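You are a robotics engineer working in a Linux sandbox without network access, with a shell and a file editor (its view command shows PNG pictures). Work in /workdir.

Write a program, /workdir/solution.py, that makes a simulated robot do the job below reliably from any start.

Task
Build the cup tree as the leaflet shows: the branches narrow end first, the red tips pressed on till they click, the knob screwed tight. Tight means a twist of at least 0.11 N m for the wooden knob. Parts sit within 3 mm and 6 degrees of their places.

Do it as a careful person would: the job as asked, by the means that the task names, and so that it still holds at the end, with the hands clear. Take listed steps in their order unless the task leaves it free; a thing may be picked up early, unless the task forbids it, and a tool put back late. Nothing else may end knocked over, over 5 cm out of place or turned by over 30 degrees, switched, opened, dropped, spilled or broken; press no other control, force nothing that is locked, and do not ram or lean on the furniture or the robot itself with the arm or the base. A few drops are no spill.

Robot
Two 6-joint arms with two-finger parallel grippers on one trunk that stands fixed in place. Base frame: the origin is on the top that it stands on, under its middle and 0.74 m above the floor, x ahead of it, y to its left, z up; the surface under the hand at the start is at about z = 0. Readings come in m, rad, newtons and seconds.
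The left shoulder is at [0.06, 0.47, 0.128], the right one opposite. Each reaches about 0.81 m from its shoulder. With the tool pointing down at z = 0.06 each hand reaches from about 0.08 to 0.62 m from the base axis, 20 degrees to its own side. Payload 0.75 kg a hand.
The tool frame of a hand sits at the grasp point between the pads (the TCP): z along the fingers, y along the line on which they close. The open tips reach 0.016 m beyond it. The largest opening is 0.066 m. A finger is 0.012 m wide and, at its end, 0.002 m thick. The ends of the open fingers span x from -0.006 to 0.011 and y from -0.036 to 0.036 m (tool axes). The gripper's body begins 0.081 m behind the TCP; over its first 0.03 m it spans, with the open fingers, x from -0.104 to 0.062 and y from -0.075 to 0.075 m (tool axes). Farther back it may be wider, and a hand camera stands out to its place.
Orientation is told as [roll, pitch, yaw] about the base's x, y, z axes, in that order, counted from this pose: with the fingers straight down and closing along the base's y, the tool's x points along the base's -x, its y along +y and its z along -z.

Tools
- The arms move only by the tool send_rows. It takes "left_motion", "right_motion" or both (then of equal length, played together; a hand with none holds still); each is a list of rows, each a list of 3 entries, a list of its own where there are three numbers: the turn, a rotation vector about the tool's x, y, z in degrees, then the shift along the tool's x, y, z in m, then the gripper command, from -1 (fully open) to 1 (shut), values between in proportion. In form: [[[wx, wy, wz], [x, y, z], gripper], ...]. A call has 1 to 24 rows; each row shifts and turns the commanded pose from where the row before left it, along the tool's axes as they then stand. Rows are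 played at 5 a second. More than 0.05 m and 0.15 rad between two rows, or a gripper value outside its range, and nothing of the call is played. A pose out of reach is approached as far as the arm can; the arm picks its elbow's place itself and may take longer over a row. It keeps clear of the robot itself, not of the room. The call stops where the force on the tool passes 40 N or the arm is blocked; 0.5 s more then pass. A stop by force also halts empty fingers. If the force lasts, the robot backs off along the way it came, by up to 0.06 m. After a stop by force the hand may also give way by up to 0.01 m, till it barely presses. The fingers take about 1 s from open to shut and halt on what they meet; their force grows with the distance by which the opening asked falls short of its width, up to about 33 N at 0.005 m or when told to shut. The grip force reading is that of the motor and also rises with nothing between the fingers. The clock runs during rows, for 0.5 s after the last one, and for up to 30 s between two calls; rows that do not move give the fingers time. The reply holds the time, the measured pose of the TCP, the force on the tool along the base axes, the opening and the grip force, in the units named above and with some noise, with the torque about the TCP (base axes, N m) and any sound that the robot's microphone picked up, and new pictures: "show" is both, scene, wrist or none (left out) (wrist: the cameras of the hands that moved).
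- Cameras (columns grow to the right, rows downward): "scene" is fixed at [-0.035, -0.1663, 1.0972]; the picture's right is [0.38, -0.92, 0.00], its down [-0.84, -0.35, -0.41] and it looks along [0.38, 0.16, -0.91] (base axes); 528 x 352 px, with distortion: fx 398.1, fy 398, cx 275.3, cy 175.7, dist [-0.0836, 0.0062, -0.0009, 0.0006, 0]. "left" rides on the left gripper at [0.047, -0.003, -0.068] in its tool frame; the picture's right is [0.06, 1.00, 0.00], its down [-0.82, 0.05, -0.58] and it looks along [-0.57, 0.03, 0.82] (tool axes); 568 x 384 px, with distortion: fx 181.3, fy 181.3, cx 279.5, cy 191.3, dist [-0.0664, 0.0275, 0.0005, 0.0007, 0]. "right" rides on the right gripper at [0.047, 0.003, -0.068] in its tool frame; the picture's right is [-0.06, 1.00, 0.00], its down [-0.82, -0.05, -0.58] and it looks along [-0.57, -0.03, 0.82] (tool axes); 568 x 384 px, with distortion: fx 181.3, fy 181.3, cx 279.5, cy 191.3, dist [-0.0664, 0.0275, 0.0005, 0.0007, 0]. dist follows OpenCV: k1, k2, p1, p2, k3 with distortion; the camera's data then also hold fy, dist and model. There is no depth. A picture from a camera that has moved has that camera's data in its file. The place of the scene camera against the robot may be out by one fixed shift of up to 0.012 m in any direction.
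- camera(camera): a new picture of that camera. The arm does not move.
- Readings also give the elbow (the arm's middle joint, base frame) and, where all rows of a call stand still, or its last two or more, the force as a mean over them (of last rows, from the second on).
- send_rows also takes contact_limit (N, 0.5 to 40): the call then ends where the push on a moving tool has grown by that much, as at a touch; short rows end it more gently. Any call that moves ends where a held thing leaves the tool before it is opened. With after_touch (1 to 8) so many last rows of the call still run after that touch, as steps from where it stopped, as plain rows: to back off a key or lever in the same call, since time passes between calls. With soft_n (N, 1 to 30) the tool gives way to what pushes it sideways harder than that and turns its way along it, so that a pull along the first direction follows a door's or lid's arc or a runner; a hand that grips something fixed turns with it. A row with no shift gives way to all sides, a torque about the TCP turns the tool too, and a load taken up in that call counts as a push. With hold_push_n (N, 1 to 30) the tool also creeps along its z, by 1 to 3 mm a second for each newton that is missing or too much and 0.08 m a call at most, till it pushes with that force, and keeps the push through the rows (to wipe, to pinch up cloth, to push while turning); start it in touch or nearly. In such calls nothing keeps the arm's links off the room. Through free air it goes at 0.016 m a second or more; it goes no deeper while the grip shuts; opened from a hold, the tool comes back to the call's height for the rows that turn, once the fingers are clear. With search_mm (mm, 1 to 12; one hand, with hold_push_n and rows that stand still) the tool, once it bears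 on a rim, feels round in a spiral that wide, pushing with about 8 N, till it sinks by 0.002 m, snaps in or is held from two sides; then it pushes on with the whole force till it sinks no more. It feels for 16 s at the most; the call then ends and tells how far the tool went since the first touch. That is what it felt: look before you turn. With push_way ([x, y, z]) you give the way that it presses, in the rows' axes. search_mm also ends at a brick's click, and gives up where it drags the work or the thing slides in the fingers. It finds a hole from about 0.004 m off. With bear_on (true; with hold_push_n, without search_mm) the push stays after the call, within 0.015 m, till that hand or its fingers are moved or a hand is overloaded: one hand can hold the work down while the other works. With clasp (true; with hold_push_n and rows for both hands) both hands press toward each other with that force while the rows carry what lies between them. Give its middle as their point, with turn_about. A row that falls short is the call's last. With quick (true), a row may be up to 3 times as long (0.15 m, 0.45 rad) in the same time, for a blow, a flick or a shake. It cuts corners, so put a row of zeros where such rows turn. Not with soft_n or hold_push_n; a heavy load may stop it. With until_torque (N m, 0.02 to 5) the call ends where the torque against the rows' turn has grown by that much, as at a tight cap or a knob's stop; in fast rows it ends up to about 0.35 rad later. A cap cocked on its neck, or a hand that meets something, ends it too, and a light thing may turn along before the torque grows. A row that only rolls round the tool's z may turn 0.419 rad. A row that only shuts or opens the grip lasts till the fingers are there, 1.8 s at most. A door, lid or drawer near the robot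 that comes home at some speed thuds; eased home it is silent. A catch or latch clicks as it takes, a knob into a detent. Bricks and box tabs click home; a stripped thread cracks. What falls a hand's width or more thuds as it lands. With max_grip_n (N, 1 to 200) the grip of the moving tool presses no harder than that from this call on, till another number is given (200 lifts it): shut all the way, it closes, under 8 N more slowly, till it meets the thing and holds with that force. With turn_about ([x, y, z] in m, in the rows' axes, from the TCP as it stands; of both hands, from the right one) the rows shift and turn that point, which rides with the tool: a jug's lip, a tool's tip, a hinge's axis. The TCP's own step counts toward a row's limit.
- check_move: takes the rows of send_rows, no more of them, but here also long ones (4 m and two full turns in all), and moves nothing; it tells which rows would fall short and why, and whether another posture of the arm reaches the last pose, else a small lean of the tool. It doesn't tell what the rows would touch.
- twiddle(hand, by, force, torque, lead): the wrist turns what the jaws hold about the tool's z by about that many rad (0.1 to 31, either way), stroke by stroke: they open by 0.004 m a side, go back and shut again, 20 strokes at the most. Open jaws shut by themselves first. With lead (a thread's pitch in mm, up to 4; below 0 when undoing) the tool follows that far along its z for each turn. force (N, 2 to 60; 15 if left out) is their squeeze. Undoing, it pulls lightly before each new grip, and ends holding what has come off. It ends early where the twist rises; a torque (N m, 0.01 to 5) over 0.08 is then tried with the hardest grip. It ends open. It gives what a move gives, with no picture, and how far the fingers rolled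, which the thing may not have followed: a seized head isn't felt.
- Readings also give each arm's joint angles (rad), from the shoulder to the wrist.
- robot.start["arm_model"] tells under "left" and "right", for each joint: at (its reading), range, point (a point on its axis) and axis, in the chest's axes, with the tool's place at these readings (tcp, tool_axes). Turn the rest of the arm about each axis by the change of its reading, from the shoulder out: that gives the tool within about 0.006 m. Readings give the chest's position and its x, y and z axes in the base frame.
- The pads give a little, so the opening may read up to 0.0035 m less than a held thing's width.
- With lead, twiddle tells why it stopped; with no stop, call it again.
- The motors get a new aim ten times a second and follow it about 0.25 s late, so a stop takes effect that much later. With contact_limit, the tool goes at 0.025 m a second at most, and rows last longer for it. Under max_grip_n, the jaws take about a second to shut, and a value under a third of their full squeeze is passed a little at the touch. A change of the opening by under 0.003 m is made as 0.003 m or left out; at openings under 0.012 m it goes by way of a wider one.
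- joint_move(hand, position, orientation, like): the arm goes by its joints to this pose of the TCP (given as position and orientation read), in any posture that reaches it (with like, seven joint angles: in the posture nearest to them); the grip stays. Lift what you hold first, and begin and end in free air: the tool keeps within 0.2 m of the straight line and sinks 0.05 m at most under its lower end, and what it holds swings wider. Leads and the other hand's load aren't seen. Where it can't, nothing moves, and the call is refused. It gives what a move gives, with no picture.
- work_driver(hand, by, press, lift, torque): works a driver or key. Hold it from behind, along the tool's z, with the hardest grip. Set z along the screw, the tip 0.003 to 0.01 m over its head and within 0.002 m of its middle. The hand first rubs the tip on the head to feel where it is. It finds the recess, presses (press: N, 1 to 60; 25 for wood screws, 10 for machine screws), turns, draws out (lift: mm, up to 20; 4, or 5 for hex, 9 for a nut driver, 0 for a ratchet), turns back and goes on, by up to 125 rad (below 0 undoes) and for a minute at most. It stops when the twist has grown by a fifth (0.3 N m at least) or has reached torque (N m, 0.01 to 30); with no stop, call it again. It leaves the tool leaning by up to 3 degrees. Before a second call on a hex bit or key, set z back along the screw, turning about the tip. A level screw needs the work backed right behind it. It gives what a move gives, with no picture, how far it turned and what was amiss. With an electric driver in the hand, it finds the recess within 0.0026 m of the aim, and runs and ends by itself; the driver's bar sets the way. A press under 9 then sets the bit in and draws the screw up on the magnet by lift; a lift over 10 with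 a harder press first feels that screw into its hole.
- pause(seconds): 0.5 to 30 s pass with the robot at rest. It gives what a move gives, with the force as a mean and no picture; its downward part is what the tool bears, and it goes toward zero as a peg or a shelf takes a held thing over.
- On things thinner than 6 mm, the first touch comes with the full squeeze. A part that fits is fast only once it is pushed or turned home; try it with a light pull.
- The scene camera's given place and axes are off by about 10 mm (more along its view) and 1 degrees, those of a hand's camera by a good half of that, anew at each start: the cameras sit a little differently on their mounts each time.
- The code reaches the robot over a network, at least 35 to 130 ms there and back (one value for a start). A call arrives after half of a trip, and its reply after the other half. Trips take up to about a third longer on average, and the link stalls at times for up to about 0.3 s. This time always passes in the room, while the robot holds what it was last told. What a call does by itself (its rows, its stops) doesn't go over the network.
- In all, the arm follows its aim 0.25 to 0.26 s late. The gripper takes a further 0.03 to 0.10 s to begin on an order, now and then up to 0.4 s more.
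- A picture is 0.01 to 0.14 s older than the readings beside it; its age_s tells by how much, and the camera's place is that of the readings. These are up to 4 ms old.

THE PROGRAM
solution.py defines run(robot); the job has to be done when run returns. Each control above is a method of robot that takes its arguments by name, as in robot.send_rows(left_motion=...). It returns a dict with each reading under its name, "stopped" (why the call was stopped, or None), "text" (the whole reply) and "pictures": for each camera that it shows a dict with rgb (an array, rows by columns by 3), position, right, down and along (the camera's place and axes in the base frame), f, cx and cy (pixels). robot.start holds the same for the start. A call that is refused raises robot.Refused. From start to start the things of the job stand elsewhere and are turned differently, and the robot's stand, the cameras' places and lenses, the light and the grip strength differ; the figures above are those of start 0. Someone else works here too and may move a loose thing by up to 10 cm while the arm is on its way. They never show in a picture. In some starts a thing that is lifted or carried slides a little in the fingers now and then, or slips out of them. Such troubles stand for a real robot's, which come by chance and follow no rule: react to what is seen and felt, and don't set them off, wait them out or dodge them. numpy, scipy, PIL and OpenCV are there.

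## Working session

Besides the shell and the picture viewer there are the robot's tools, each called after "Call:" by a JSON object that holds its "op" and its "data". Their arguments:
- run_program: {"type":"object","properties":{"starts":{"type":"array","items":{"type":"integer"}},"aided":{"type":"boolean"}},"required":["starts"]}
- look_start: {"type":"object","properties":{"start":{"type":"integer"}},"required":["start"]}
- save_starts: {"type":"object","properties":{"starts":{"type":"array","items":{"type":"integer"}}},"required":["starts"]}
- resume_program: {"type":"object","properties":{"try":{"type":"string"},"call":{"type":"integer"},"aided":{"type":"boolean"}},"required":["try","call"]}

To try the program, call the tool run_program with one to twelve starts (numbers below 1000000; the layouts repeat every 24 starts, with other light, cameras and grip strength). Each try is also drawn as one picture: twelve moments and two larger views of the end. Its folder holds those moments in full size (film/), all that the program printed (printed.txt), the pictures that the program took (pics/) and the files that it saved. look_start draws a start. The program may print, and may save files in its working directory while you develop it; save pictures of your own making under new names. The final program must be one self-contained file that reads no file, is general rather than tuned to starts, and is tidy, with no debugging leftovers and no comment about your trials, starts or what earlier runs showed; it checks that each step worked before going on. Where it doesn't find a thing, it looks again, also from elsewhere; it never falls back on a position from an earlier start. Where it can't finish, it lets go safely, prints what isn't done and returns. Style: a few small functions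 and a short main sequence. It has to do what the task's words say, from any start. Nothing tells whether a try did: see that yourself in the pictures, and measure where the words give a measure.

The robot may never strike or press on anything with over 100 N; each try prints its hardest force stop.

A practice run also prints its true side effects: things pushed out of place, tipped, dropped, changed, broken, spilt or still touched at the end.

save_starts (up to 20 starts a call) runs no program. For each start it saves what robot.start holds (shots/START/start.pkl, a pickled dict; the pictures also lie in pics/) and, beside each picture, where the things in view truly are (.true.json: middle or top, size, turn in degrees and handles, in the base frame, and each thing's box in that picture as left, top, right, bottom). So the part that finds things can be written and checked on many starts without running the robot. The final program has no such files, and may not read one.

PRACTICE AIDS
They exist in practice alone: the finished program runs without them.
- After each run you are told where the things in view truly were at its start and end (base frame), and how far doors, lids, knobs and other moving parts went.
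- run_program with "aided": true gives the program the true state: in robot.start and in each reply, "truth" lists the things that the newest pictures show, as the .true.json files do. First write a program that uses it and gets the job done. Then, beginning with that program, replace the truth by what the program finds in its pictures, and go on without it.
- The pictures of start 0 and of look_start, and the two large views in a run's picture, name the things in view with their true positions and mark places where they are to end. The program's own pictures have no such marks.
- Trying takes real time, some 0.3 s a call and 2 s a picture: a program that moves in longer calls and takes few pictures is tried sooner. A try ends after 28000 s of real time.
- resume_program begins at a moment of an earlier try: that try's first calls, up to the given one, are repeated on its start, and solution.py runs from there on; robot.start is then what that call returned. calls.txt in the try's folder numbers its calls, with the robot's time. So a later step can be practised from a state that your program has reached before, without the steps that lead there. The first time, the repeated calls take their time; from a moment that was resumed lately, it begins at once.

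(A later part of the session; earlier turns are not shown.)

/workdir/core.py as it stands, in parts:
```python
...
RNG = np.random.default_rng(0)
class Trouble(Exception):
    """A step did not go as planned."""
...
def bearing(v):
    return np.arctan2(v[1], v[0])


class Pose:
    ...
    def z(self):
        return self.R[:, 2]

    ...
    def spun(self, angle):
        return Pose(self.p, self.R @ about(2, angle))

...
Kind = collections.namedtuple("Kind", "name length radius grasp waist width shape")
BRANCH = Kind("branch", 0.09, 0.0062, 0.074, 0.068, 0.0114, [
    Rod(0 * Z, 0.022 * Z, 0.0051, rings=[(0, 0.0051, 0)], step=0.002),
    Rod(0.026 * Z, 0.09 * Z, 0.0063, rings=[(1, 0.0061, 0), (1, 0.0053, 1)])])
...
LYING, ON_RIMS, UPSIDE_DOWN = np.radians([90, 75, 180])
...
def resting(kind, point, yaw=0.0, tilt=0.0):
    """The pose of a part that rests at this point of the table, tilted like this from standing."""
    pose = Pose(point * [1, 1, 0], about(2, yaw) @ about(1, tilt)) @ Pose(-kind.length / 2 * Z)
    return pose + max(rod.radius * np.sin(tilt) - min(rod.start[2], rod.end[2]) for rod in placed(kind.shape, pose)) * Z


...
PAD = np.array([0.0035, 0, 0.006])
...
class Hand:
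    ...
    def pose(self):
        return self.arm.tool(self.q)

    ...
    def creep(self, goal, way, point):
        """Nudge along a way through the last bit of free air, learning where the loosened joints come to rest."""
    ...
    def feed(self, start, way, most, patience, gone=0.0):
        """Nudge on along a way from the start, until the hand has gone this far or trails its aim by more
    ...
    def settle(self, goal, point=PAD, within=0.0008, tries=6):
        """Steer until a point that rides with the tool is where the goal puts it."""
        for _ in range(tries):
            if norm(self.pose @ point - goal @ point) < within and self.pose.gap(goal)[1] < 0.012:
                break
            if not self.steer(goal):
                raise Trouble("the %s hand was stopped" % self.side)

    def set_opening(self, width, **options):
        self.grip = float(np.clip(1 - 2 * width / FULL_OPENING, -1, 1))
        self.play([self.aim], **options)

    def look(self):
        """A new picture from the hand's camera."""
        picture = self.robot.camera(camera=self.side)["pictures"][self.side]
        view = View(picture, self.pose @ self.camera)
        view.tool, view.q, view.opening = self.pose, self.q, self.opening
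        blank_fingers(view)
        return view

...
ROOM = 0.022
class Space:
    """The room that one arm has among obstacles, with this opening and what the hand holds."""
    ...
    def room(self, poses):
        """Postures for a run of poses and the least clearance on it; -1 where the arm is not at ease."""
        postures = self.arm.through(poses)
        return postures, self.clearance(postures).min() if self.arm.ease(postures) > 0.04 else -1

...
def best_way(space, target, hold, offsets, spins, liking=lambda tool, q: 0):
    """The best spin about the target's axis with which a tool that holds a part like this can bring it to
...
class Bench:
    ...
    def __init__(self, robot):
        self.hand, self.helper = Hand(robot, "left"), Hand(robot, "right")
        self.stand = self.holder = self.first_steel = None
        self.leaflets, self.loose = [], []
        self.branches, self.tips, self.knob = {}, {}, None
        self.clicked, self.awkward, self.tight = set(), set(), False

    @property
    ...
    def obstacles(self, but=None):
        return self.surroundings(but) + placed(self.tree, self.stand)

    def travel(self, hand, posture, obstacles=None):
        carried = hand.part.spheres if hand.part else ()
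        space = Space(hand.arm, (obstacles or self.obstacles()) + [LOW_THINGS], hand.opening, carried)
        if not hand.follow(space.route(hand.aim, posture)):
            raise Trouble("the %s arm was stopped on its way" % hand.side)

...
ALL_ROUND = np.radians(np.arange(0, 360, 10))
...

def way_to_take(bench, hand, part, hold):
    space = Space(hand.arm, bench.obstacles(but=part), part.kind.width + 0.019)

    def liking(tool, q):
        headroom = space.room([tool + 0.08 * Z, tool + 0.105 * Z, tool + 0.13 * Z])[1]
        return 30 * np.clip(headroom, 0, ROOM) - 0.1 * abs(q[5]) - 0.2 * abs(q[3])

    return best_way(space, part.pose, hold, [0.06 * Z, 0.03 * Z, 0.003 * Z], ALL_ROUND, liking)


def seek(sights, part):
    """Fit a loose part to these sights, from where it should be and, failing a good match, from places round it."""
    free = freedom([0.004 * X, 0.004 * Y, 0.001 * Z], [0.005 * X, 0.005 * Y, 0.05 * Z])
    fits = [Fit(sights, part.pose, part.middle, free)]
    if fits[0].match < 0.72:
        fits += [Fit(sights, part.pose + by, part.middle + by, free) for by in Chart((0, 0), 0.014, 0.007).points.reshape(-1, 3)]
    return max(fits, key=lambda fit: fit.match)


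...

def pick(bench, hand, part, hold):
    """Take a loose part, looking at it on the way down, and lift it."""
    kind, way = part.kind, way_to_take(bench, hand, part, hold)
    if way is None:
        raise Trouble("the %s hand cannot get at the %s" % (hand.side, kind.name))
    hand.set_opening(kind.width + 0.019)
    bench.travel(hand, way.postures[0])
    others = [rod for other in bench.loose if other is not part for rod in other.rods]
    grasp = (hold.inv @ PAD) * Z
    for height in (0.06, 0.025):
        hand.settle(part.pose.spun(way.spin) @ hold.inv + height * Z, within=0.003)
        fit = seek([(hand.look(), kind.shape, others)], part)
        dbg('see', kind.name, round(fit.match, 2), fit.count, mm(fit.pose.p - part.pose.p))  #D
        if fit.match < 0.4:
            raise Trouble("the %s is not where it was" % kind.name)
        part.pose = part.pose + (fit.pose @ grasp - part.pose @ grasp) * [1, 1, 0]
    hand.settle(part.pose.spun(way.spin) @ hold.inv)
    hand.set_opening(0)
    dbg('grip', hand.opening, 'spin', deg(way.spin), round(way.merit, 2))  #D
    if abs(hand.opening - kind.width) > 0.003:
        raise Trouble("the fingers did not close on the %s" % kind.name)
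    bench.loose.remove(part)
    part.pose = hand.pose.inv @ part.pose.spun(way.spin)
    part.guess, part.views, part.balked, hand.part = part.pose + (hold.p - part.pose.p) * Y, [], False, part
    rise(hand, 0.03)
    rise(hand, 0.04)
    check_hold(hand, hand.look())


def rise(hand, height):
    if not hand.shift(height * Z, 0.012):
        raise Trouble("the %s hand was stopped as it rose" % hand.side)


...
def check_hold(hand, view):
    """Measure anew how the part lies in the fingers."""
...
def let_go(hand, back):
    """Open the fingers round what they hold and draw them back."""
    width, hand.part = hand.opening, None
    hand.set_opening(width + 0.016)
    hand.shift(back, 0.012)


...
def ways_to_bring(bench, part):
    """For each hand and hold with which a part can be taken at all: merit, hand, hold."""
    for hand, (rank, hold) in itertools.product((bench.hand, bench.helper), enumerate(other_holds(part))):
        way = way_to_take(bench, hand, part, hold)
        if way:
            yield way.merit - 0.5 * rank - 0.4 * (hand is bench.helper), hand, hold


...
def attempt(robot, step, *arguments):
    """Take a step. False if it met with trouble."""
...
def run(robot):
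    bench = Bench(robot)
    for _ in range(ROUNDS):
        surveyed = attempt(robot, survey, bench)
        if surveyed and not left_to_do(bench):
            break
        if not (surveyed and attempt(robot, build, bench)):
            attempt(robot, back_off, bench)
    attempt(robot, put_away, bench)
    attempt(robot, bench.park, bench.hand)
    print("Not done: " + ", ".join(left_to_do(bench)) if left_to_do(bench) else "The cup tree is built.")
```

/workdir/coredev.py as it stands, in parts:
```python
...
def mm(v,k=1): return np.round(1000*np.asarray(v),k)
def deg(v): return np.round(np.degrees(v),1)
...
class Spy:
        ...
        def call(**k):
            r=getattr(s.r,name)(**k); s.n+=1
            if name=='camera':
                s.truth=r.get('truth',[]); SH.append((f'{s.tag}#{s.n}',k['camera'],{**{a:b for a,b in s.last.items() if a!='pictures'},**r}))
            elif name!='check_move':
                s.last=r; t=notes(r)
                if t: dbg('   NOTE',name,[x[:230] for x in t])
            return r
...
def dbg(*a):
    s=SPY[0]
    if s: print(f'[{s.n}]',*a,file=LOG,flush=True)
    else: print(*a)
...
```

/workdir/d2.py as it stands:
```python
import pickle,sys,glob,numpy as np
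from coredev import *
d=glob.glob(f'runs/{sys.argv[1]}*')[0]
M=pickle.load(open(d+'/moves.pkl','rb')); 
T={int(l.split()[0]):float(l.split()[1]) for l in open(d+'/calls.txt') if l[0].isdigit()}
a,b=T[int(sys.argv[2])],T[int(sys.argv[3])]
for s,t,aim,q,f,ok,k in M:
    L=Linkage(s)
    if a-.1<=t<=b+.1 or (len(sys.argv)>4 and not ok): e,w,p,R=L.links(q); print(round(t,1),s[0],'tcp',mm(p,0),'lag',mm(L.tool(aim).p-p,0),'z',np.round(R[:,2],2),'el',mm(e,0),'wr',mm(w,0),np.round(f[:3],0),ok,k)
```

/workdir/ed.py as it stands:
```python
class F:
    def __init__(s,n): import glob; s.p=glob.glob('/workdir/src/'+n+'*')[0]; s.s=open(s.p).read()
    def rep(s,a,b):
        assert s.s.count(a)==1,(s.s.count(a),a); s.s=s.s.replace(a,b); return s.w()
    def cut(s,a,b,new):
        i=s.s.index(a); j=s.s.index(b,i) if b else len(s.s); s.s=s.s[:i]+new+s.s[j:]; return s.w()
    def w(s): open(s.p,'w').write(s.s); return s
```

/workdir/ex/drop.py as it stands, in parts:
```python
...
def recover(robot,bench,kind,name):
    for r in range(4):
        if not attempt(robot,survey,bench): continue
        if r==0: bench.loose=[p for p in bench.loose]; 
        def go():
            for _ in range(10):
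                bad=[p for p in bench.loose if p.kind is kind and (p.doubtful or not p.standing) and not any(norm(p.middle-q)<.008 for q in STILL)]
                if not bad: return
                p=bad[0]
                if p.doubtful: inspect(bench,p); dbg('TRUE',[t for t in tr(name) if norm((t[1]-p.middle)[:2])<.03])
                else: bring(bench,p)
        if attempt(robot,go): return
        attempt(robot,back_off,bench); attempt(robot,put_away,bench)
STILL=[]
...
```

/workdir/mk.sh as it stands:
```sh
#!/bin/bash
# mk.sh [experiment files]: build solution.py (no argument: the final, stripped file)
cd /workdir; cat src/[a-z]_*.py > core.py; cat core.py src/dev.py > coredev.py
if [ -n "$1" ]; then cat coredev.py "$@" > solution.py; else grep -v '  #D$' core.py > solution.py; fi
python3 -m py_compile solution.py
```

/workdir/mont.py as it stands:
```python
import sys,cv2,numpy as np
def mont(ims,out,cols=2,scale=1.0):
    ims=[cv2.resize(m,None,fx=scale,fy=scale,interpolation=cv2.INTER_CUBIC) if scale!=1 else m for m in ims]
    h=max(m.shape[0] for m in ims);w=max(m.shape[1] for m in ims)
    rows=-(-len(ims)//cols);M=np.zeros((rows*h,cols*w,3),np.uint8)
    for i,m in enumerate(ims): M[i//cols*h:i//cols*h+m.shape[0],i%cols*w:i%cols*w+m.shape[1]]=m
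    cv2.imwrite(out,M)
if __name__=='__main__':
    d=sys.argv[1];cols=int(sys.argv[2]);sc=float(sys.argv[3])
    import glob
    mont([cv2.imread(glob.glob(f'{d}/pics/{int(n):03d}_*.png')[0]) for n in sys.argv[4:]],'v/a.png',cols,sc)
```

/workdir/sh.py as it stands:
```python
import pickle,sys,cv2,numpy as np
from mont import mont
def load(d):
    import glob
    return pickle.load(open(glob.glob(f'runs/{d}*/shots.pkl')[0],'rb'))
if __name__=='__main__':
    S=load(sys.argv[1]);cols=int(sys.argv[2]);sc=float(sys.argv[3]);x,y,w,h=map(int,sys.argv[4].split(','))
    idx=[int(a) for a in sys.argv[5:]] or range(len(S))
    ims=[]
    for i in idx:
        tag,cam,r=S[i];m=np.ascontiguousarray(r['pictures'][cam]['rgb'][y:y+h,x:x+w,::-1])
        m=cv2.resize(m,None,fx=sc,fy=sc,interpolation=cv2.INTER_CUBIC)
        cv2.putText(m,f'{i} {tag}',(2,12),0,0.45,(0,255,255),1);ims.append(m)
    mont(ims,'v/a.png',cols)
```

Call:
{"op": "run_program", "data": {"starts": [0,8], "aided": true}}

```text
start 0: the program ran to its end; ended at 861 s after 475 calls; force stops 4, the hardest at 49 N; side effects: none; picture: runs/043_start0/film.png
truly, at the start (base frame, m): cup tree stand middle [0.225, 0.172, 0.106], turned 104.0 degrees; steel branch middle [0.273, 0.353, 0.051], turned -75.0 degrees; steel branch middle [0.317, 0.364, 0.051], turned -75.0 degrees; steel branch middle [0.362, 0.376, 0.051], turned -75.0 degrees; steel branch middle [0.406, 0.387, 0.051], turned -75.0 degrees; red tip cap middle [0.368, 0.09, 0.01], turned -108.0 degrees; red tip cap middle [0.308, 0.031, 0.01], turned 145.0 degrees; red tip cap middle [0.056, 0.196, 0.01], turned -175.0 degrees; red tip cap middle [0.048, 0.132, 0.01], turned -134.0 degrees; wooden knob middle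 [0.386, 0.262, 0.018], turned 137.0 degrees; wooden branch holder middle [0.34, 0.37, 0.012], turned 15.0 degrees; white rack base middle [0.275, -0.5, 0.02], turned -90.0 degrees; leaflet middle [0.584, 0.253, 0.133], turned -90.0 degrees; leaflet middle [0.579, -0.5, 0.133], turned -90.0 degrees; long bright tube middle [0.272, -0.23, 0.022], turned -90.0 degrees; teal locking strip middle [0.382, -0.265, 0.007], turned 0.0 degrees
truly, at the end (base frame, m): cup tree stand middle [0.225, 0.172, 0.106], turned 104.0 degrees; steel branch middle [0.271, 0.352, 0.051], turned -75.0 degrees; steel branch middle [0.316, 0.364, 0.051], turned -75.0 degrees; steel branch middle [0.36, 0.375, 0.051], turned 132.0 degrees; steel branch middle [0.404, 0.387, 0.051], turned -75.0 degrees; red tip cap middle [0.084, 0.087, 0.009], turned -101.0 degrees; red tip cap middle [0.308, 0.031, 0.01], turned 145.0 degrees; red tip cap middle [0.056, 0.196, 0.01], turned -175.0 degrees; red tip cap middle [0.048, 0.132, 0.01], turned -134.0 degrees; wooden knob middle [0.419, 0.254, 0.018], turned -61.0 degrees; leaflet middle [0.584, 0.253, 0.133], turned -90.0 degrees; wooden branch holder middle [0.338, 0.369, 0.012], turned 15.0 degrees; white rack base middle [0.275, -0.5, 0.02], turned -90.0 degrees; leaflet middle [0.579, -0.5, 0.133], turned -90.0 degrees; long bright tube middle [0.272, -0.23, 0.022], turned -90.0 degrees; teal locking strip middle [0.382, -0.265, 0.007], turned 0.0 degrees
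Trouble: the left hand was stopped
Trouble: the left hand was stopped
Trouble: the left hand was stopped
Trouble: the left hand was stopped

start 8: the program ran to its end; ended at 1203 s after 670 calls; force stops 0; side effects: none; picture: runs/043_start8/film.png
truly, at the start (base frame, m): cup tree stand middle [0.217, 0.146, 0.106], turned 65.0 degrees; steel branch middle [0.169, 0.311, 0.051], turned -82.0 degrees; steel branch middle [0.214, 0.317, 0.051], turned -82.0 degrees; steel branch middle [0.26, 0.324, 0.051], turned -82.0 degrees; steel branch middle [0.305, 0.33, 0.051], turned -82.0 degrees; red tip cap middle [0.382, -0.12, 0.01], turned 6.0 degrees; red tip cap middle [0.354, -0.024, 0.01], turned -163.0 degrees; red tip cap middle [0.492, 0.144, 0.01], turned 111.0 degrees; red tip cap middle [0.377, 0.049, 0.01], turned -28.0 degrees; wooden knob middle [0.35, 0.12, 0.018], turned 83.0 degrees; wooden branch holder middle [0.237, 0.32, 0.012], turned 8.0 degrees; white rack base middle [0.325, -0.55, 0.02], turned -90.0 degrees; long bright tube middle [0.291, -0.28, 0.022], turned -90.0 degrees; long bright tube middle [0.322, -0.28, 0.022], turned -90.0 degrees; long bright tube middle [0.26, -0.28, 0.022], turned -90.0 degrees; long bright tube middle [0.229, -0.28, 0.022], turned -90.0 degrees
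truly, at the end (base frame, m): cup tree stand middle [0.217, 0.146, 0.106], turned 65.0 degrees; steel branch middle [0.171, 0.308, 0.051], turned -73.0 degrees; steel branch middle [0.216, 0.315, 0.051], turned -70.0 degrees; steel branch middle [0.254, 0.377, 0.02], turned -15.0 degrees; steel branch middle [0.306, 0.331, 0.051], turned -72.0 degrees; red tip cap middle [0.382, -0.12, 0.01], turned 6.0 degrees; red tip cap middle [0.354, -0.024, 0.01], turned -163.0 degrees; red tip cap middle [0.492, 0.144, 0.01], turned 111.0 degrees; red tip cap middle [0.444, 0.424, 0.01], turned 82.0 degrees; wooden knob middle [0.412, 0.253, 0.018], turned 176.0 degrees; leaflet middle [0.631, 0.172, 0.133], turned -89.0 degrees; wooden branch holder middle [0.238, 0.322, 0.012], turned 8.0 degrees; white rack base middle [0.325, -0.55, 0.02], turned -90.0 degrees; long bright tube middle [0.291, -0.28, 0.022], turned -90.0 degrees; long bright tube middle [0.322, -0.28, 0.022], turned -90.0 degrees; long bright tube middle [0.26, -0.28, 0.022], turned -90.0 degrees
Trouble: the red tip is not where it was
Trouble: the branch does not go on
Trouble: the left hand was stopped
Trouble: the left hand was stopped
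Trouble: neither hand can get at the branch
```

```bash
cd /workdir && for d in runs/043*; do echo $d; grep -v -e '  feed' -e '\] colour' -e '\] tree' -e '\] locate' -e '\] found' -e '\] branches' -e crept -e '\] spot' $d/dbg.txt | sed -e 's/  */ /g' | cut -c1-170 | awk '!/inspect knob/' | head -120; done
```

```text
runs/043_start0
[22] calibrated 10 [ -0. 2. -6. -34. 17. 14.] [226.7 174.3 0. ] 104.9
[25] see red tip 0.82 66 [-0.2 -0.1 -1. ]
[27] see red tip 0.81 66 [ 0.5 -0.1 -1. ]
[31] grip 0.0168 spin 310.0 2.54
[34] hold 0.76 0.8 0.79 1 [ 8.6 0.4 21.5] [-0.3 0. 0.4] 19.8
[36] DROPPED red tip
[69] inspect red tip 4 [17. 7. 89. 15. 37. 36. 22. 93. 95. 21. 44. 36. 26. 88.]
[69] rests [84.9 91.5 9.1] 171.5 90.0
[69] TRUE [('red tip', [0.084, 0.088, 0.009], 90, -100.0)]
[69] bring left 54.0
[75] see red tip 0.7 71 [ 0.3 -1.7 -0.2]
[77] see red tip 0.69 66 [-0. -0.4 -0.3]
[80] NOTE send_rows ['stopped in row 1 (left hand): the force on the tool passed its limit at 40 N (the readings are from after the stop); the commanded pose is now the m
[80] Trouble: the left hand was stopped
[118] inspect red tip 4 [ 26. 10. 87. 25. 45. 48. 16. 104. 105. 4. 50. 48. 29. 84.]
[118] rests [85.1 91.5 9.1] 172.1 90.0
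[118] TRUE [('red tip', [0.084, 0.088, 0.009], 90, -100.0)]
[118] bring left 54.0
[123] see red tip 0.7 71 [ 0. -1.9 0. ]
[125] see red tip 0.69 66 [ 0.2 -0.5 -0.4]
[129] NOTE send_rows ['stopped in row 1 (left hand): the force on the tool passed its limit at 49 N (the readings are from after the stop); the commanded pose is now the 
[129] Trouble: the left hand was stopped
[170] inspect red tip 4 [ 24. 8. 85. 27. 57. 65. 34. 101. 103. 17. 53. 61. 29. 82.]
[170] rests [85.4 91. 9.1] 173.2 90.0
[170] TRUE [('red tip', [0.084, 0.088, 0.009], 90, -100.0)]
[170] bring left 90.0
[175] see red tip 0.79 86 [-0.9 -2.2 -0.8]
[177] see red tip 0.75 84 [ 0.2 -0.3 -1. ]
[182] NOTE send_rows ['stopped in row 1 (left hand): the force on the tool passed its limit at 46 N (the readings are from after the stop); the commanded pose is now the 
[182] Trouble: the left hand was stopped
[221] inspect red tip 4 [ 34. 20. 95. 31. 47. 47. 17. 94. 106. 23. 43. 45. 21. 89.]
[221] rests [84.8 90.9 9.1] 171.1 90.0
[221] TRUE [('red tip', [0.084, 0.088, 0.009], 90, -100.0)]
[221] bring left 54.0
[226] see red tip 0.73 25 [ 3.9 16.9 0.1]
[228] see red tip 0.68 57 [ -3.9 -17.9 -0.1]
[231] NOTE send_rows ['stopped in row 1 (left hand): the force on the tool passed its limit at 47 N (the readings are from after the stop); the commanded pose is now the 
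[231] Trouble: the left hand was stopped
[243] see branch 0.65 102 [ 1.4 -0.8 -1.3]
[246] see branch 0.67 104 [ 0.8 -0.2 -0.3]
[250] grip 0.0114 spin 330.0 3.05
[253] hold 0.75 0.78 0.78 1 [29.2 -0.4 74.4] [ 0. -0. -0.] 20.8
[255] DROPPED branch
[277] bars [([0.41, 0.167], 0.46), ([0.467, 0.146], 0.16)] [0.71, 0.41]
[286] inspect branch 4 [105. 86.]
[286] rests [413.8 165.7 6.3] 163.9 90.0
[286] TRUE [('steel b', [0.412, 0.161, 0.006], 90, 73.0)]
[286] bring left 90.0
[290] see branch 0.67 82 [-1.9 1.5 -2.8]
[292] see branch 0.58 82 [ 1.9 -1. -0.1]
[298] grip 0.0112 spin 0.0 2.08
[301] hold 0.51 0.69 0.7 1 [70.1 0.2 23.6] [-0.1 -0.2 -0.9] 81.2
[303] hold 0.51 0.77 0.76 1 [74.7 -0.4 10.2] [-0.2 0.1 0.6] 87.8
[306] hold 0.74 0.75 0.75 2 [74.8 -0.4 9.6] [-0. -0.1 -0.7] 88.2
[315] peck [ 1.6 -0.8 -2.7]
[327] peck [ 0.6 -0.7 -3. ]
[337] peck [ 1.1 -1. -2.8]
[339] hold 0.77 0.77 0.76 3 [74.8 -0.5 9.2] [ 0. -0.1 -0.4] 88.4
[341] hold 0.75 0.75 0.76 4 [74.8 -0.5 9.1] [-0.1 -0.1 -0.3] 88.5
[353] peck [ 1.5 -0.8 -2.4]
[364] peck [ 0.3 -0.7 -2.8]
[378] peck [ 0.5 -0. -19.2]
[389] rests [385.6 267.4 17.5] -97.2 0.0
[393] see knob 0.77 79 [ 1.4 -1. 0.4]
[395] see knob 0.73 86 [-0.3 0.2 1.2]
[398] grip 0.0323 spin 70.0 3.05
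[401] hold 0.59 0.59 0.6 1 [-0.3 0.1 36.4] [-0.1 -0. 0.1] -0.2
[403] DROPPED knob
[435] rests [406.9 261.7 16.1] -130.2 75.0
[435] TRUE [('wooden ', [0.406, 0.256, 0.016], 75, 141.0)]
[435] bring left 39.0
[439] see knob 0.68 99 [ 0.5 -1.5 -0.4]
[441] see knob 0.64 99 [-0.1 -0.3 0.2]
[444] grip 0.0323 spin 350.0 1.8
[447] hold 0.55 0.58 0.58 1 [18.7 0. 25.5] [-0.1 0. 0.3] 38.4
[447] put [420. 260. 0.] [0. 0. 1.] [ 0.61 0.11 -0.78]
[449] hold 0.67 0.68 0.63 2 [18.8 0.1 25.3] [ 0.1 0.1 -0.1] 38.1
[475] rests [420.4 257.9 17.5] 143.9 0.0
[475] TRUE [('wooden ', [0.419, 0.254, 0.018], 0, -61.0)]
runs/043_start8
[23] calibrated 9 [ -0. 7. -7. -46. -24. -14.] [226.4 150.5 0. ] 64.9
[27] see red tip 0.82 66 [ 0.8 0.6 -1.7]
[29] see red tip 0.8 66 [ 0.1 -1.4 -1.6]
[32] grip 0.0168 spin 310.0 2.54
[35] hold 0.77 0.82 0.81 1 [ 8.5 0.3 23. ] [-0.4 0.1 0.8] 19.4
[37] NOTE send_rows ['heard: thud']
[37] DROPPED red tip
[69] inspect red tip 4 [ 38. 24. 91. 48. 29. 26. 29. 97. 106. 85. 32. 21. 28. 73.]
[69] rests [483. 395.9 9.1] 179.5 90.0
[69] TRUE [('red tip', [0.476, 0.388, 0.009], 90, 88.0)]
[69] bring left -37.0
[73] see red tip 0.77 66 [ 3.3 -0.8 -1.7]
[75] see red tip 0.79 66 [ 0.3 -0. -2.5]
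[82] grip 0.0167 spin 170.0 0.71
[85] hold 0.25 0.4 0.46 1 [-0.3 7.1 21.8] [-0.1 0.1 0.1] -33.0
[85] put [450. 380. 0.] [0. 0. 1.] [ 0.2 -0.51 -0.84]
[87] hold 0.36 0.42 0.37 2 [ 0.2 6.9 21.8] [-0.7 -0.4 2.9] -32.1
[113] inspect red tip 0 [0. 0. 0. 0. 0. 0. 0. 0. 0. 0. 0. 0. 0. 0.]
[113] Trouble: the red tip is not where it was
[148] inspect red tip 4 [30. 22. 33. 26. 72. 76. 16. 38. 43. 29. 82. 96. 17. 38.]
[148] rests [456.9 438. 9.1] -101.9 90.0
[148] TRUE [('red tip', [0.45, 0.43, 0.009], 90, 166.0)]
[148] bring left 54.0
[152] see red tip 0.67 66 [-1.1 -1.4 -0.7]
[154] see red tip 0.65 64 [ 0.8 0.4 -1.4]
[161] grip 0.0168 spin 0.0 2.07
[164] hold 0.42 0.59 0.6 1 [15.2 -1.7 7.4] [-0.2 0. 0.4] 57.4
[164] put [450. 440. 0.] [0. 0. 1.] [-0.28 -0.79 -0.54]
[166] hold 0.6 0.65 0.6 2 [14.8 -1.6 8.3] [-0.5 0.2 1.4] 57.5
[190] inspect red tip 4 [106. 90. 62. 44. 30. 42. 36. 45. 65. 47. 25. 44. 44. 39.]
[190] rests [451. 430.7 9.5] 178.4 0.0
[190] TRUE [('red tip', [0.444, 0.424, 0.01], 0, 82.0)]
[194] see branch 0.62 102 [ 0.5 -1.8 -1.1]
[196] see branch 0.59 104 [ 0.8 -0.3 -2. ]
[202] grip 0.0111 spin 320.0 3.05
[205] hold 0.66 0.69 0.69 1 [30.8 0. 76. ] [0. 0. 0.3] 21.5
[207] NOTE send_rows ['heard: thud']
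[207] DROPPED branch
[230] bars [([0.389, 0.242], 0.48), ([0.449, 0.242], 0.15)] [0.72, 0.39]
[240] inspect branch 4 [76. 83.]
[240] rests [389.8 240.8 6.3] 177.8 90.0
[240] TRUE [('steel b', [0.381, 0.235, 0.006], 90, -91.0)]
[240] bring left 61.0
[245] see branch 0.64 89 [-1. 0.9 1.4]
[247] see branch 0.57 89 [0.2 0.2 0.8]
[250] grip 0.0112 spin 0.0 1.67
[253] hold 0.27 0.57 0.58 1 [64.8 -1.8 48.6] [-0.1 -0. -0.4] 63.5
[255] hold 0.46 0.53 0.49 2 [64.3 -1.7 45.5] [-0.5 1.1 -0.4] 64.7
[261] hold 0.47 0.52 0.49 3 [64.2 -1.6 45.4] [-0.1 0.4 -2.2] 65.1
[271] peck [ 0.2 -2.5 0.6]
[279] peck [ 1.1 -3.5 0.4]
[289] peck [ 1. -2.3 0.5]
[291] hold 0.51 0.52 0.49 4 [64.2 -1.6 45.1] [ 1.1 -0.6 -2.8] 65.4
[293] hold 0.5 0.5 0.49 5 [64.2 -1.6 44.9] [ 1.4 -0.4 -3.6] 65.7
[302] peck [ 0.5 -2.5 0.4]
[312] peck [ 1.8 -3.4 -0.1]
[325] peck [ 1.9 -1.7 0.4]
[327] hold 0.5 0.47 0.48 6 [64.1 -1.4 44.5] [ 3.3 -0.2 -7. ] 66.1
[329] hold 0.53 0.51 0.49 7 [64.1 -1.3 44.4] [ 3.2 -0.2 -9. ] 66.2
[340] peck [ 1.8 -4.3 0.1]
[352] peck [ 0.6 -2.9 -0.3]
[362] peck [ 1. -2.1 -0.1]
[364] hold 0.34 0.43 0.46 8 [64.1 -1.3 44.4] [1.3 1.2 0.9] 66.4
[366] hold 0.33 0.41 0.44 9 [64.1 -1.3 44.3] [0.6 1.4 2.3] 66.7
[374] peck [ 1.4 -2.7 -0.8]
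[384] peck [-0.3 -3.2 -1.6]
[398] peck [ 0.7 -4.4 -2.9]
[400] Trouble: the branch does not go on
[408] hold 0.41 0.5 0.42 10 [64.2 -1.2 45. ] [ 3.5 0.7 -0.7] 65.4
[410] hold 0.44 0.54 0.41 11 [64.2 -1.1 45.3] [ 4.7 0.7 -4. ] 64.6
[427] peck [ -1.4 0. -19.6]
[451] bars [([0.263, 0.395], 0.23)] [0.44]
[460] inspect branch 4 [85. 68.]
[460] rests [262.1 380.1 6.3] 102.4 90.0
[460] TRUE [('steel b', [0.254, 0.376, 0.02], 109, -16.0)]
[460] bring left 54.0
[463] see branch 0.69 95 [-1.2 0.3 -0.7]
[465] see branch 0.61 93 [-2.1 -0.1 0.8]
[466] NOTE send_rows ["left hand out of reach, approached as far as the arm can: row 2 (row 2: the arm would meet the robot's body; short by 0.011 m and 0.0 rad)"]
[466] Trouble: the left hand was stopped
[496] bars [([0.26, 0.404], 0.22)] [0.46]
[506] inspect branch 4 [65. 47.]
[506] rests [262.1 378.8 6.3] 103.4 90.0
[506] TRUE [('steel b', [0.254, 0.376, 0.02], 109, -16.0)]
[506] bring left 54.0
[511] see branch 0.68 93 [-1.4 2.1 -0.4]
[513] see branch 0.63 95 [-2.8 -1. 1. ]
[514] NOTE send_rows ["left hand out of reach, approached as far as the arm can: row 1 (row 1: the arm would meet the robot's body; short by 0.003 m and 0.0 rad)"]
[514] Trouble: the left hand was stopped
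[543] bars [([0.263, 0.395], 0.22)] [0.45]
[551] inspect branch 4 [68. 73.]
[551] rests [269.9 379.6 6.3] -69.7 90.0
[551] TRUE [('steel b', [0.254, 0.376, 0.02], 109, -16.0)]
[551] Trouble: neither hand can get at the branch
[567] rests [358.8 127.6 17.5] -130.8 0.0
[571] see knob 0.73 79 [ 1. -1.9 -0.8]
[573] see knob 0.68 79 [-0.8 0.6 -0.3]
[580] grip 0.0321 spin 90.0 3.04
[583] hold 0.62 0.64 0.63 1 [ 1.6 -0. 37.2] [-0. -0. 0.1] 0.4
[585] DROPPED knob
[608] bars [([0.26, 0.404], 0.24)] [0.43]
[616] bars [([0.26, 0.404], 0.31)] [0.43]
[626] rests [426.9 271.5 16.1] -147.9 75.0
[626] TRUE [('wooden ', [0.417, 0.265, 0.016], 75, 131.0)]
[626] bring left 46.0
[631] see knob 0.66 99 [-1.3 0.5 -1.1]
[633] see knob 0.61 99 [-0. 1.2 -0.2]
[640] grip 0.0321 spin 0.0 2.57
[643] hold 0.57 0.57 0.58 1 [18.4 -0.5 21.3] [ 0. -0. 0.] 45.9
[643] put [420. 260. 0.] [0. 0. 1.] [-0.36 -0.62 -0.7 ]
[645] hold 0.57 0.61 0.57 2 [18.4 -0.4 21.2] [ 0.2 -0. -1.5] 46.0
[670] rests [420.6 260.1 17.5] 138.5 0.0
[670] TRUE [('wooden ', [0.412, 0.253, 0.018], 0, 176.0)]
```

```bash
cd /workdir && python3 d2.py 043_start0 77 80; python3 d2.py 043_start0 177 182; cat > shn.py <<'E'
# shn.py RUN cols scale x,y,w,h call...   pictures by call number
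import sys,cv2,numpy as np
from sh import load
from mont import mont
S={int(s[0].split('#')[1]):s for s in load(sys.argv[1])};cols=int(sys.argv[2]);sc=float(sys.argv[3]);x,y,w,h=map(int,sys.argv[4].split(','));ims=[]
for n in map(int,sys.argv[5:]):
    tag,cam,r=S[n];m=cv2.resize(np.ascontiguousarray(r['pictures'][cam]['rgb'][y:y+h,x:x+w,::-1]),None,fx=sc,fy=sc,interpolation=cv2.INTER_CUBIC)
    cv2.putText(m,tag,(2,12),0,0.45,(0,255,255),1);ims.append(m)
mont(ims,'v/a.png',cols)
E
python3 shn.py 043_start0 2 1 0,0,568,384 77 177; cp v/a.png v/b.png; python3 shn.py 043_start8 5 1.2 170,0,220,300 73 75 85 87 164 253 261 327 364 410; python3 -c "
import cv2,numpy as np
a,b=cv2.imread('v/b.png'),cv2.imread('v/a.png'); a=cv2.resize(a,(b.shape[1],a.shape[0]*b.shape[1]//a.shape[1])); cv2.imwrite('v/a.png',np.vstack([a,b]))"
```

```text
136.2 l tcp [75. 95. 14.] lag [-3. -0. -6.] z [ 0.54 -0.22 -0.81] el [ 21. 332. 398.] wr [-33. 138. 176.] [-4.  3. 15.] True {}
137.5 l tcp [75. 96. 14.] lag [-4. -4. -8.] z [ 0.54 -0.21 -0.81] el [ 21. 332. 398.] wr [-33. 138. 176.] [-1. 21. 26.] True {}
138.6 l tcp [75. 96. 14.] lag [0. 0. 0.] z [ 0.54 -0.21 -0.81] el [ 21. 332. 398.] wr [-33. 138. 176.] [-1. -3.  0.] False {}
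324.7 l tcp [77. 88. 40.] lag [-1.  1. -4.] z [-0.05 -0.18 -0.98] el [ 68. 365. 415.] wr [ 87. 125. 236.] [ 1. -1.  4.] True {}
325.7 l tcp [79. 89. 21.] lag [ 0.  2. -7.] z [-0.04 -0.19 -0.98] el [ 69. 354. 411.] wr [ 87. 126. 217.] [-0.  1. 14.] True {}
326.5 l tcp [79. 89. 20.] lag [-1.  2. -9.] z [-0.04 -0.19 -0.98] el [ 69. 354. 411.] wr [ 87. 127. 216.] [ 0.  7. 26.] True {}
327.3 l tcp [79. 89. 20.] lag [-0. -4. -8.] z [-0.04 -0.18 -0.98] el [ 69. 353. 411.] wr [ 87. 125. 216.] [-0. 21. 22.] True {}
328.0 l tcp [79. 88. 20.] lag [ -1.   3. -15.] z [-0.04 -0.19 -0.98] el [ 70. 354. 411.] wr [ 88. 126. 216.] [-0. 12. 36.] True {}
328.9 l tcp [80. 89. 20.] lag [0. 0. 0.] z [-0.05 -0.19 -0.98] el [ 70. 355. 411.] wr [ 89. 127. 216.] [-1.  3.  3.] False {}
```

View /workdir/v/a.png

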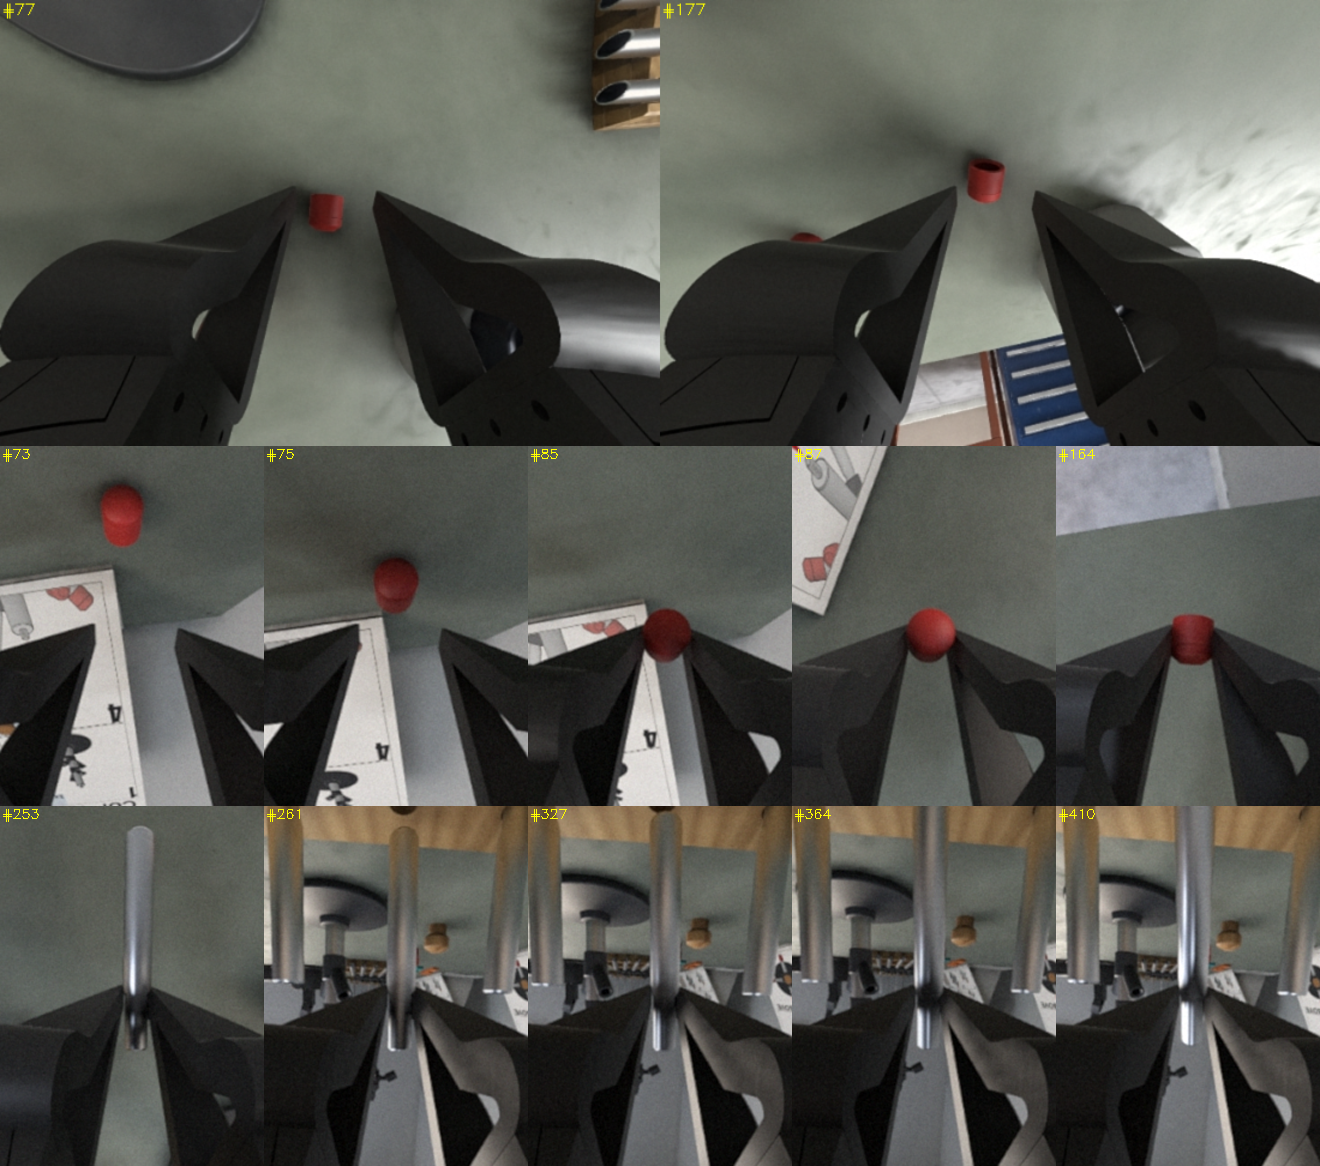

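```bash
cd /workdir && python3 - <<'E'
from ed import F
F('c_').rep("0.074, 0.068, 0.0114","0.074, 0.078, 0.0114")
h=F('h_')
h.cut('def way_to_take','def seek','''def way_to_take(bench, hand, part, hold):
    space = Space(hand.arm, bench.obstacles(but=part), part.kind.width + 0.019)

    def liking(tool, q):
        headroom = space.room([tool + 0.08 * Z, tool + 0.105 * Z, tool + 0.13 * Z])[1]
        return 30 * np.clip(headroom, 0, ROOM) - 0.1 * abs(q[5]) - 0.2 * abs(q[3])

    spins = ALL_ROUND if abs(part.pose.z[2]) > 0.7 else [0, np.pi]
    return best_way(space, part.pose, hold, [0.06 * Z, 0.03 * Z, 0.004 * Z], spins, liking)


''')
h.cut('def pick(','def rise(','''def reach_for(bench, hand, part, hold):
    """Bring the open fingers round a loose part, looking at it on the way down. Returns the way taken."""
    kind, way = part.kind, way_to_take(bench, hand, part, hold)
    if way is None:
        raise Trouble("the %s hand cannot get at the %s" % (hand.side, kind.name))
    hand.set_opening(kind.width + 0.019)
    bench.travel(hand, way.postures[0])
    others = [rod for other in bench.loose if other is not part for rod in other.rods]
    grasp = (hold.inv @ PAD) * Z
    for height in (0.06, 0.025):
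        hand.settle(part.pose.spun(way.spin) @ hold.inv + height * Z, within=0.003)
        fit = seek([(hand.look(), kind.shape, others)], part)
        dbg('see', kind.name, round(fit.match, 2), fit.count, mm(fit.pose.p - part.pose.p))  #D
        if fit.match < 0.4:
            raise Trouble("the %s is not where it was" % kind.name)
        part.pose = part.pose + (fit.pose @ grasp - part.pose @ grasp) * [1, 1, 0]
    goal = part.pose.spun(way.spin) @ hold.inv
    if part.standing:
        hand.settle(goal)
    else:
        hand.creep(goal + 0.004 * Z, -Z, PAD)
        hand.feed(goal + 0.004 * Z, -Z, 0.004, 0.003)
    dbg('reached', mm(hand.pose.p - goal.p), 'spin', deg(way.spin), round(way.merit, 2))  #D
    return hold + (hand.pose.inv @ (part.pose @ grasp) - hold @ grasp) * [1, 0, 1]


def pick(bench, hand, part, hold):
    """Take a loose part and lift it. A lying branch that turns out to be taken by its narrow end is left there."""
    hold = reach_for(bench, hand, part, hold)
    hand.set_opening(0)
    dbg('grip', hand.opening)  #D
    if abs(hand.opening - part.kind.width) > 0.004:
        raise Trouble("the fingers did not close on the %s" % part.kind.name)
    if part.kind is BRANCH and not part.standing and hand.opening < BRANCH.width - 0.0011:
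        part.pose = resting(BRANCH, part.middle, bearing(-part.pose.z), LYING)
        return let_go(hand, 0.06 * Z)
    bench.loose.remove(part)
    part.pose, part.guess, part.views, part.balked, hand.part = hold, hold, [], False, part
    rise(hand, 0.03)
    rise(hand, 0.04)
    check_hold(hand, hand.look())


''')
h.rep('''"""Bring the open fingers round a loose part, looking at it on the way down. Returns the way taken."""''','''"""Bring the open fingers round a loose part, looking at it on the way down. Returns the hold that comes of it."""''')
h.rep("yield way.merit - 0.5 * rank - 0.4 * (hand is bench.helper), hand, hold","yield way.merit - 0.5 * rank - 0.4 * (hand is bench.helper) + 0.2 * bench.setbacks * RNG.normal(), hand, hold")
h.rep('''    """For each hand and hold with which a part can be taken at all: merit, hand, hold."""''','''    """For each hand and hold with which a part can be taken at all: merit, hand, hold.
    After setbacks the merits vary, so that a way that failed isn't taken each time."""''')
F('g_').rep("        self.clicked, self.awkward, self.tight = set(), set(), False\n","        self.clicked, self.awkward, self.tight, self.setbacks = set(), set(), False, 0\n")
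F('z_').rep("            attempt(robot, back_off, bench)\n","            bench.setbacks += 1\n            attempt(robot, back_off, bench)\n")
E
sed -i 's/attempt(robot,back_off,bench); /bench.setbacks+=1; attempt(robot,back_off,bench); /' ex/drop.py; ./mk.sh ex/drop.py; grep -h '\] grip' runs/04[01]*/dbg.txt | awk '{print $3}' | sort | uniq -c | tr '\n' ' '
```

```text
      6 0.0109      10 0.011       6 0.0111      23 0.0112      16 0.0113       3 0.0114       2 0.0163       7 0.0164       5 0.0165      10 0.0166      18 0.0167      35 0.0168       5 0.0169       4 0.0319       1 0.032       1 0.0321       6 0.0322       6 0.0323       6 0.0324       4 0.0325 
```

Call:
{"op": "run_program", "data": {"starts": [0,8,5], "aided": true}}

```text
start 0: the program ran to its end; ended at 1000 s after 527 calls; force stops 0; side effects: none; picture: runs/044_start0/film.png
truly, at the start (base frame, m): cup tree stand middle [0.225, 0.172, 0.106], turned 104.0 degrees; steel branch middle [0.273, 0.353, 0.051], turned -75.0 degrees; steel branch middle [0.317, 0.364, 0.051], turned -75.0 degrees; steel branch middle [0.362, 0.376, 0.051], turned -75.0 degrees; steel branch middle [0.406, 0.387, 0.051], turned -75.0 degrees; red tip cap middle [0.368, 0.09, 0.01], turned -108.0 degrees; red tip cap middle [0.308, 0.031, 0.01], turned 145.0 degrees; red tip cap middle [0.056, 0.196, 0.01], turned -175.0 degrees; red tip cap middle [0.048, 0.132, 0.01], turned -134.0 degrees; wooden knob middle [0.386, 0.262, 0.018], turned 137.0 degrees; wooden branch holder middle [0.34, 0.37, 0.012], turned 15.0 degrees; white rack base middle [0.275, -0.5, 0.02], turned -90.0 degrees; leaflet middle [0.584, 0.253, 0.133], turned -90.0 degrees; leaflet middle [0.579, -0.5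, 0.133], turned -90.0 degrees; long bright tube middle [0.272, -0.23, 0.022], turned -90.0 degrees; teal locking strip middle [0.382, -0.265, 0.007], turned 0.0 degrees
truly, at the end (base frame, m): cup tree stand middle [0.225, 0.172, 0.106], turned 104.0 degrees; steel branch middle [0.273, 0.353, 0.051], turned -75.0 degrees; steel branch middle [0.317, 0.364, 0.051], turned -75.0 degrees; steel branch middle [0.259, 0.053, 0.006], turned -118.0 degrees; steel branch middle [0.406, 0.387, 0.051], turned -75.0 degrees; red tip cap middle [0.263, 0.104, 0.009], turned 80.0 degrees; red tip cap middle [0.33, 0.001, 0.01], turned -143.0 degrees; red tip cap middle [0.056, 0.196, 0.01], turned -175.0 degrees; red tip cap middle [0.048, 0.132, 0.01], turned -134.0 degrees; wooden knob middle [0.177, -0.041, 0.018], turned 17.0 degrees; long bright tube middle [0.21, -0.23, 0.022], turned -90.0 degrees; long bright tube middle [0.241, -0.23, 0.022], turned -90.0 degrees; long bright tube middle [0.179, -0.23, 0.022], turned -90.0 degrees; wooden tube cradle middle [0.21, -0.23, 0.011], turned -90.0 degrees; long bright tube middle [0.272, -0.23, 0.022], turned -90.0 degrees; long bright tube middle [0.148, -0.23, 0.022], turned -90.0 degrees
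Trouble: neither hand can get at the red tip
Trouble: neither hand can get at the red tip
Trouble: neither hand can get at the red tip
Trouble: neither hand can get at the red tip
Trouble: neither hand can get at the branch
Trouble: neither hand can get at the branch
Trouble: neither hand can get at the branch
Trouble: neither hand can get at the branch
Trouble: the knob is not where it was

start 8: the program ran to its end; ended at 586 s after 330 calls; force stops 0; side effects: none; picture: runs/044_start8/film.png
truly, at the start (base frame, m): cup tree stand middle [0.217, 0.146, 0.106], turned 65.0 degrees; steel branch middle [0.169, 0.311, 0.051], turned -82.0 degrees; steel branch middle [0.214, 0.317, 0.051], turned -82.0 degrees; steel branch middle [0.26, 0.324, 0.051], turned -82.0 degrees; steel branch middle [0.305, 0.33, 0.051], turned -82.0 degrees; red tip cap middle [0.382, -0.12, 0.01], turned 6.0 degrees; red tip cap middle [0.354, -0.024, 0.01], turned -163.0 degrees; red tip cap middle [0.492, 0.144, 0.01], turned 111.0 degrees; red tip cap middle [0.377, 0.049, 0.01], turned -28.0 degrees; wooden knob middle [0.35, 0.12, 0.018], turned 83.0 degrees; wooden branch holder middle [0.237, 0.32, 0.012], turned 8.0 degrees; white rack base middle [0.325, -0.55, 0.02], turned -90.0 degrees; long bright tube middle [0.291, -0.28, 0.022], turned -90.0 degrees; long bright tube middle [0.322, -0.28, 0.022], turned -90.0 degrees; long bright tube middle [0.26, -0.28, 0.022], turned -90.0 degrees; long bright tube middle [0.229, -0.28, 0.022], turned -90.0 degrees
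truly, at the end (base frame, m): cup tree stand middle [0.217, 0.146, 0.106], turned 65.0 degrees; steel branch middle [0.168, 0.311, 0.051], turned -81.0 degrees; steel branch middle [0.214, 0.318, 0.051], turned -82.0 degrees; steel branch middle [0.259, 0.325, 0.051], turned -34.0 degrees; steel branch middle [0.305, 0.331, 0.051], turned -82.0 degrees; red tip cap middle [0.382, -0.12, 0.01], turned 6.0 degrees; red tip cap middle [0.354, -0.024, 0.01], turned -163.0 degrees; red tip cap middle [0.441, 0.411, 0.01], turned 107.0 degrees; wooden knob middle [0.403, 0.26, 0.018], turned 95.0 degrees; leaflet middle [0.631, 0.172, 0.133], turned -89.0 degrees; wooden branch holder middle [0.237, 0.321, 0.012], turned 8.0 degrees; white rack base middle [0.325, -0.55, 0.02], turned -90.0 degrees; long bright tube middle [0.291, -0.28, 0.022], turned -90.0 degrees; long bright tube middle [0.322, -0.28, 0.022], turned -90.0 degrees; long bright tube middle [0.26, -0.28, 0.022], turned -90.0 degrees; long bright tube middle [0.229, -0.28, 0.022], turned -90.0 degrees

start 5: the program ran to its end; ended at 724 s after 405 calls; force stops 0; side effects: none; picture: runs/044_start5/film.png
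truly, at the start (base frame, m): cup tree stand middle [0.191, 0.123, 0.106], turned 175.0 degrees; steel branch middle [0.157, 0.319, 0.051], turned -85.0 degrees; steel branch middle [0.203, 0.323, 0.051], turned -85.0 degrees; steel branch middle [0.249, 0.328, 0.051], turned -85.0 degrees; steel branch middle [0.295, 0.332, 0.051], turned -85.0 degrees; red tip cap middle [0.337, 0.015, 0.01], turned -32.0 degrees; red tip cap middle [0.164, 0.241, 0.01], turned 109.0 degrees; red tip cap middle [0.302, 0.262, 0.01], turned -39.0 degrees; red tip cap middle [0.377, 0.189, 0.01], turned -21.0 degrees; wooden knob middle [0.498, -0.004, 0.018], turned 32.0 degrees; wooden branch holder middle [0.226, 0.325, 0.012], turned 5.0 degrees; white rack base middle [0.275, -0.5, 0.02], turned -90.0 degrees; leaflet middle [0.579, -0.5, 0.133], turned -90.0 degrees; leaflet middle [0.564, 0.272, 0.133], turned -93.0 degrees; long bright tube middle [0.272, -0.23, 0.022], turned -90.0 degrees; black side rail middle [0.33, -0.24, 0.017], turned 0.0 degrees
truly, at the end (base frame, m): cup tree stand middle [0.191, 0.123, 0.106], turned 175.0 degrees; steel branch middle [0.155, 0.319, 0.051], turned -85.0 degrees; steel branch middle [0.2, 0.324, 0.051], turned -85.0 degrees; steel branch middle [0.246, 0.328, 0.051], turned -85.0 degrees; steel branch middle [0.292, 0.332, 0.051], turned 106.0 degrees; red tip cap middle [0.337, 0.341, 0.01], turned -105.0 degrees; red tip cap middle [0.164, 0.241, 0.01], turned 109.0 degrees; red tip cap middle [0.298, 0.257, 0.01], turned -38.0 degrees; red tip cap middle [0.445, 0.219, 0.01], turned -80.0 degrees; wooden knob middle [0.274, 0.45, 0.018], turned 179.0 degrees; wooden branch holder middle [0.223, 0.326, 0.012], turned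 5.0 degrees; white rack base middle [0.275, -0.5, 0.02], turned -90.0 degrees; leaflet middle [0.564, 0.272, 0.133], turned -93.0 degrees; leaflet middle [0.579, -0.5, 0.133], turned -90.0 degrees; long bright tube middle [0.272, -0.23, 0.022], turned -90.0 degrees; black side rail middle [0.33, -0.24, 0.017], turned 0.0 degrees
```

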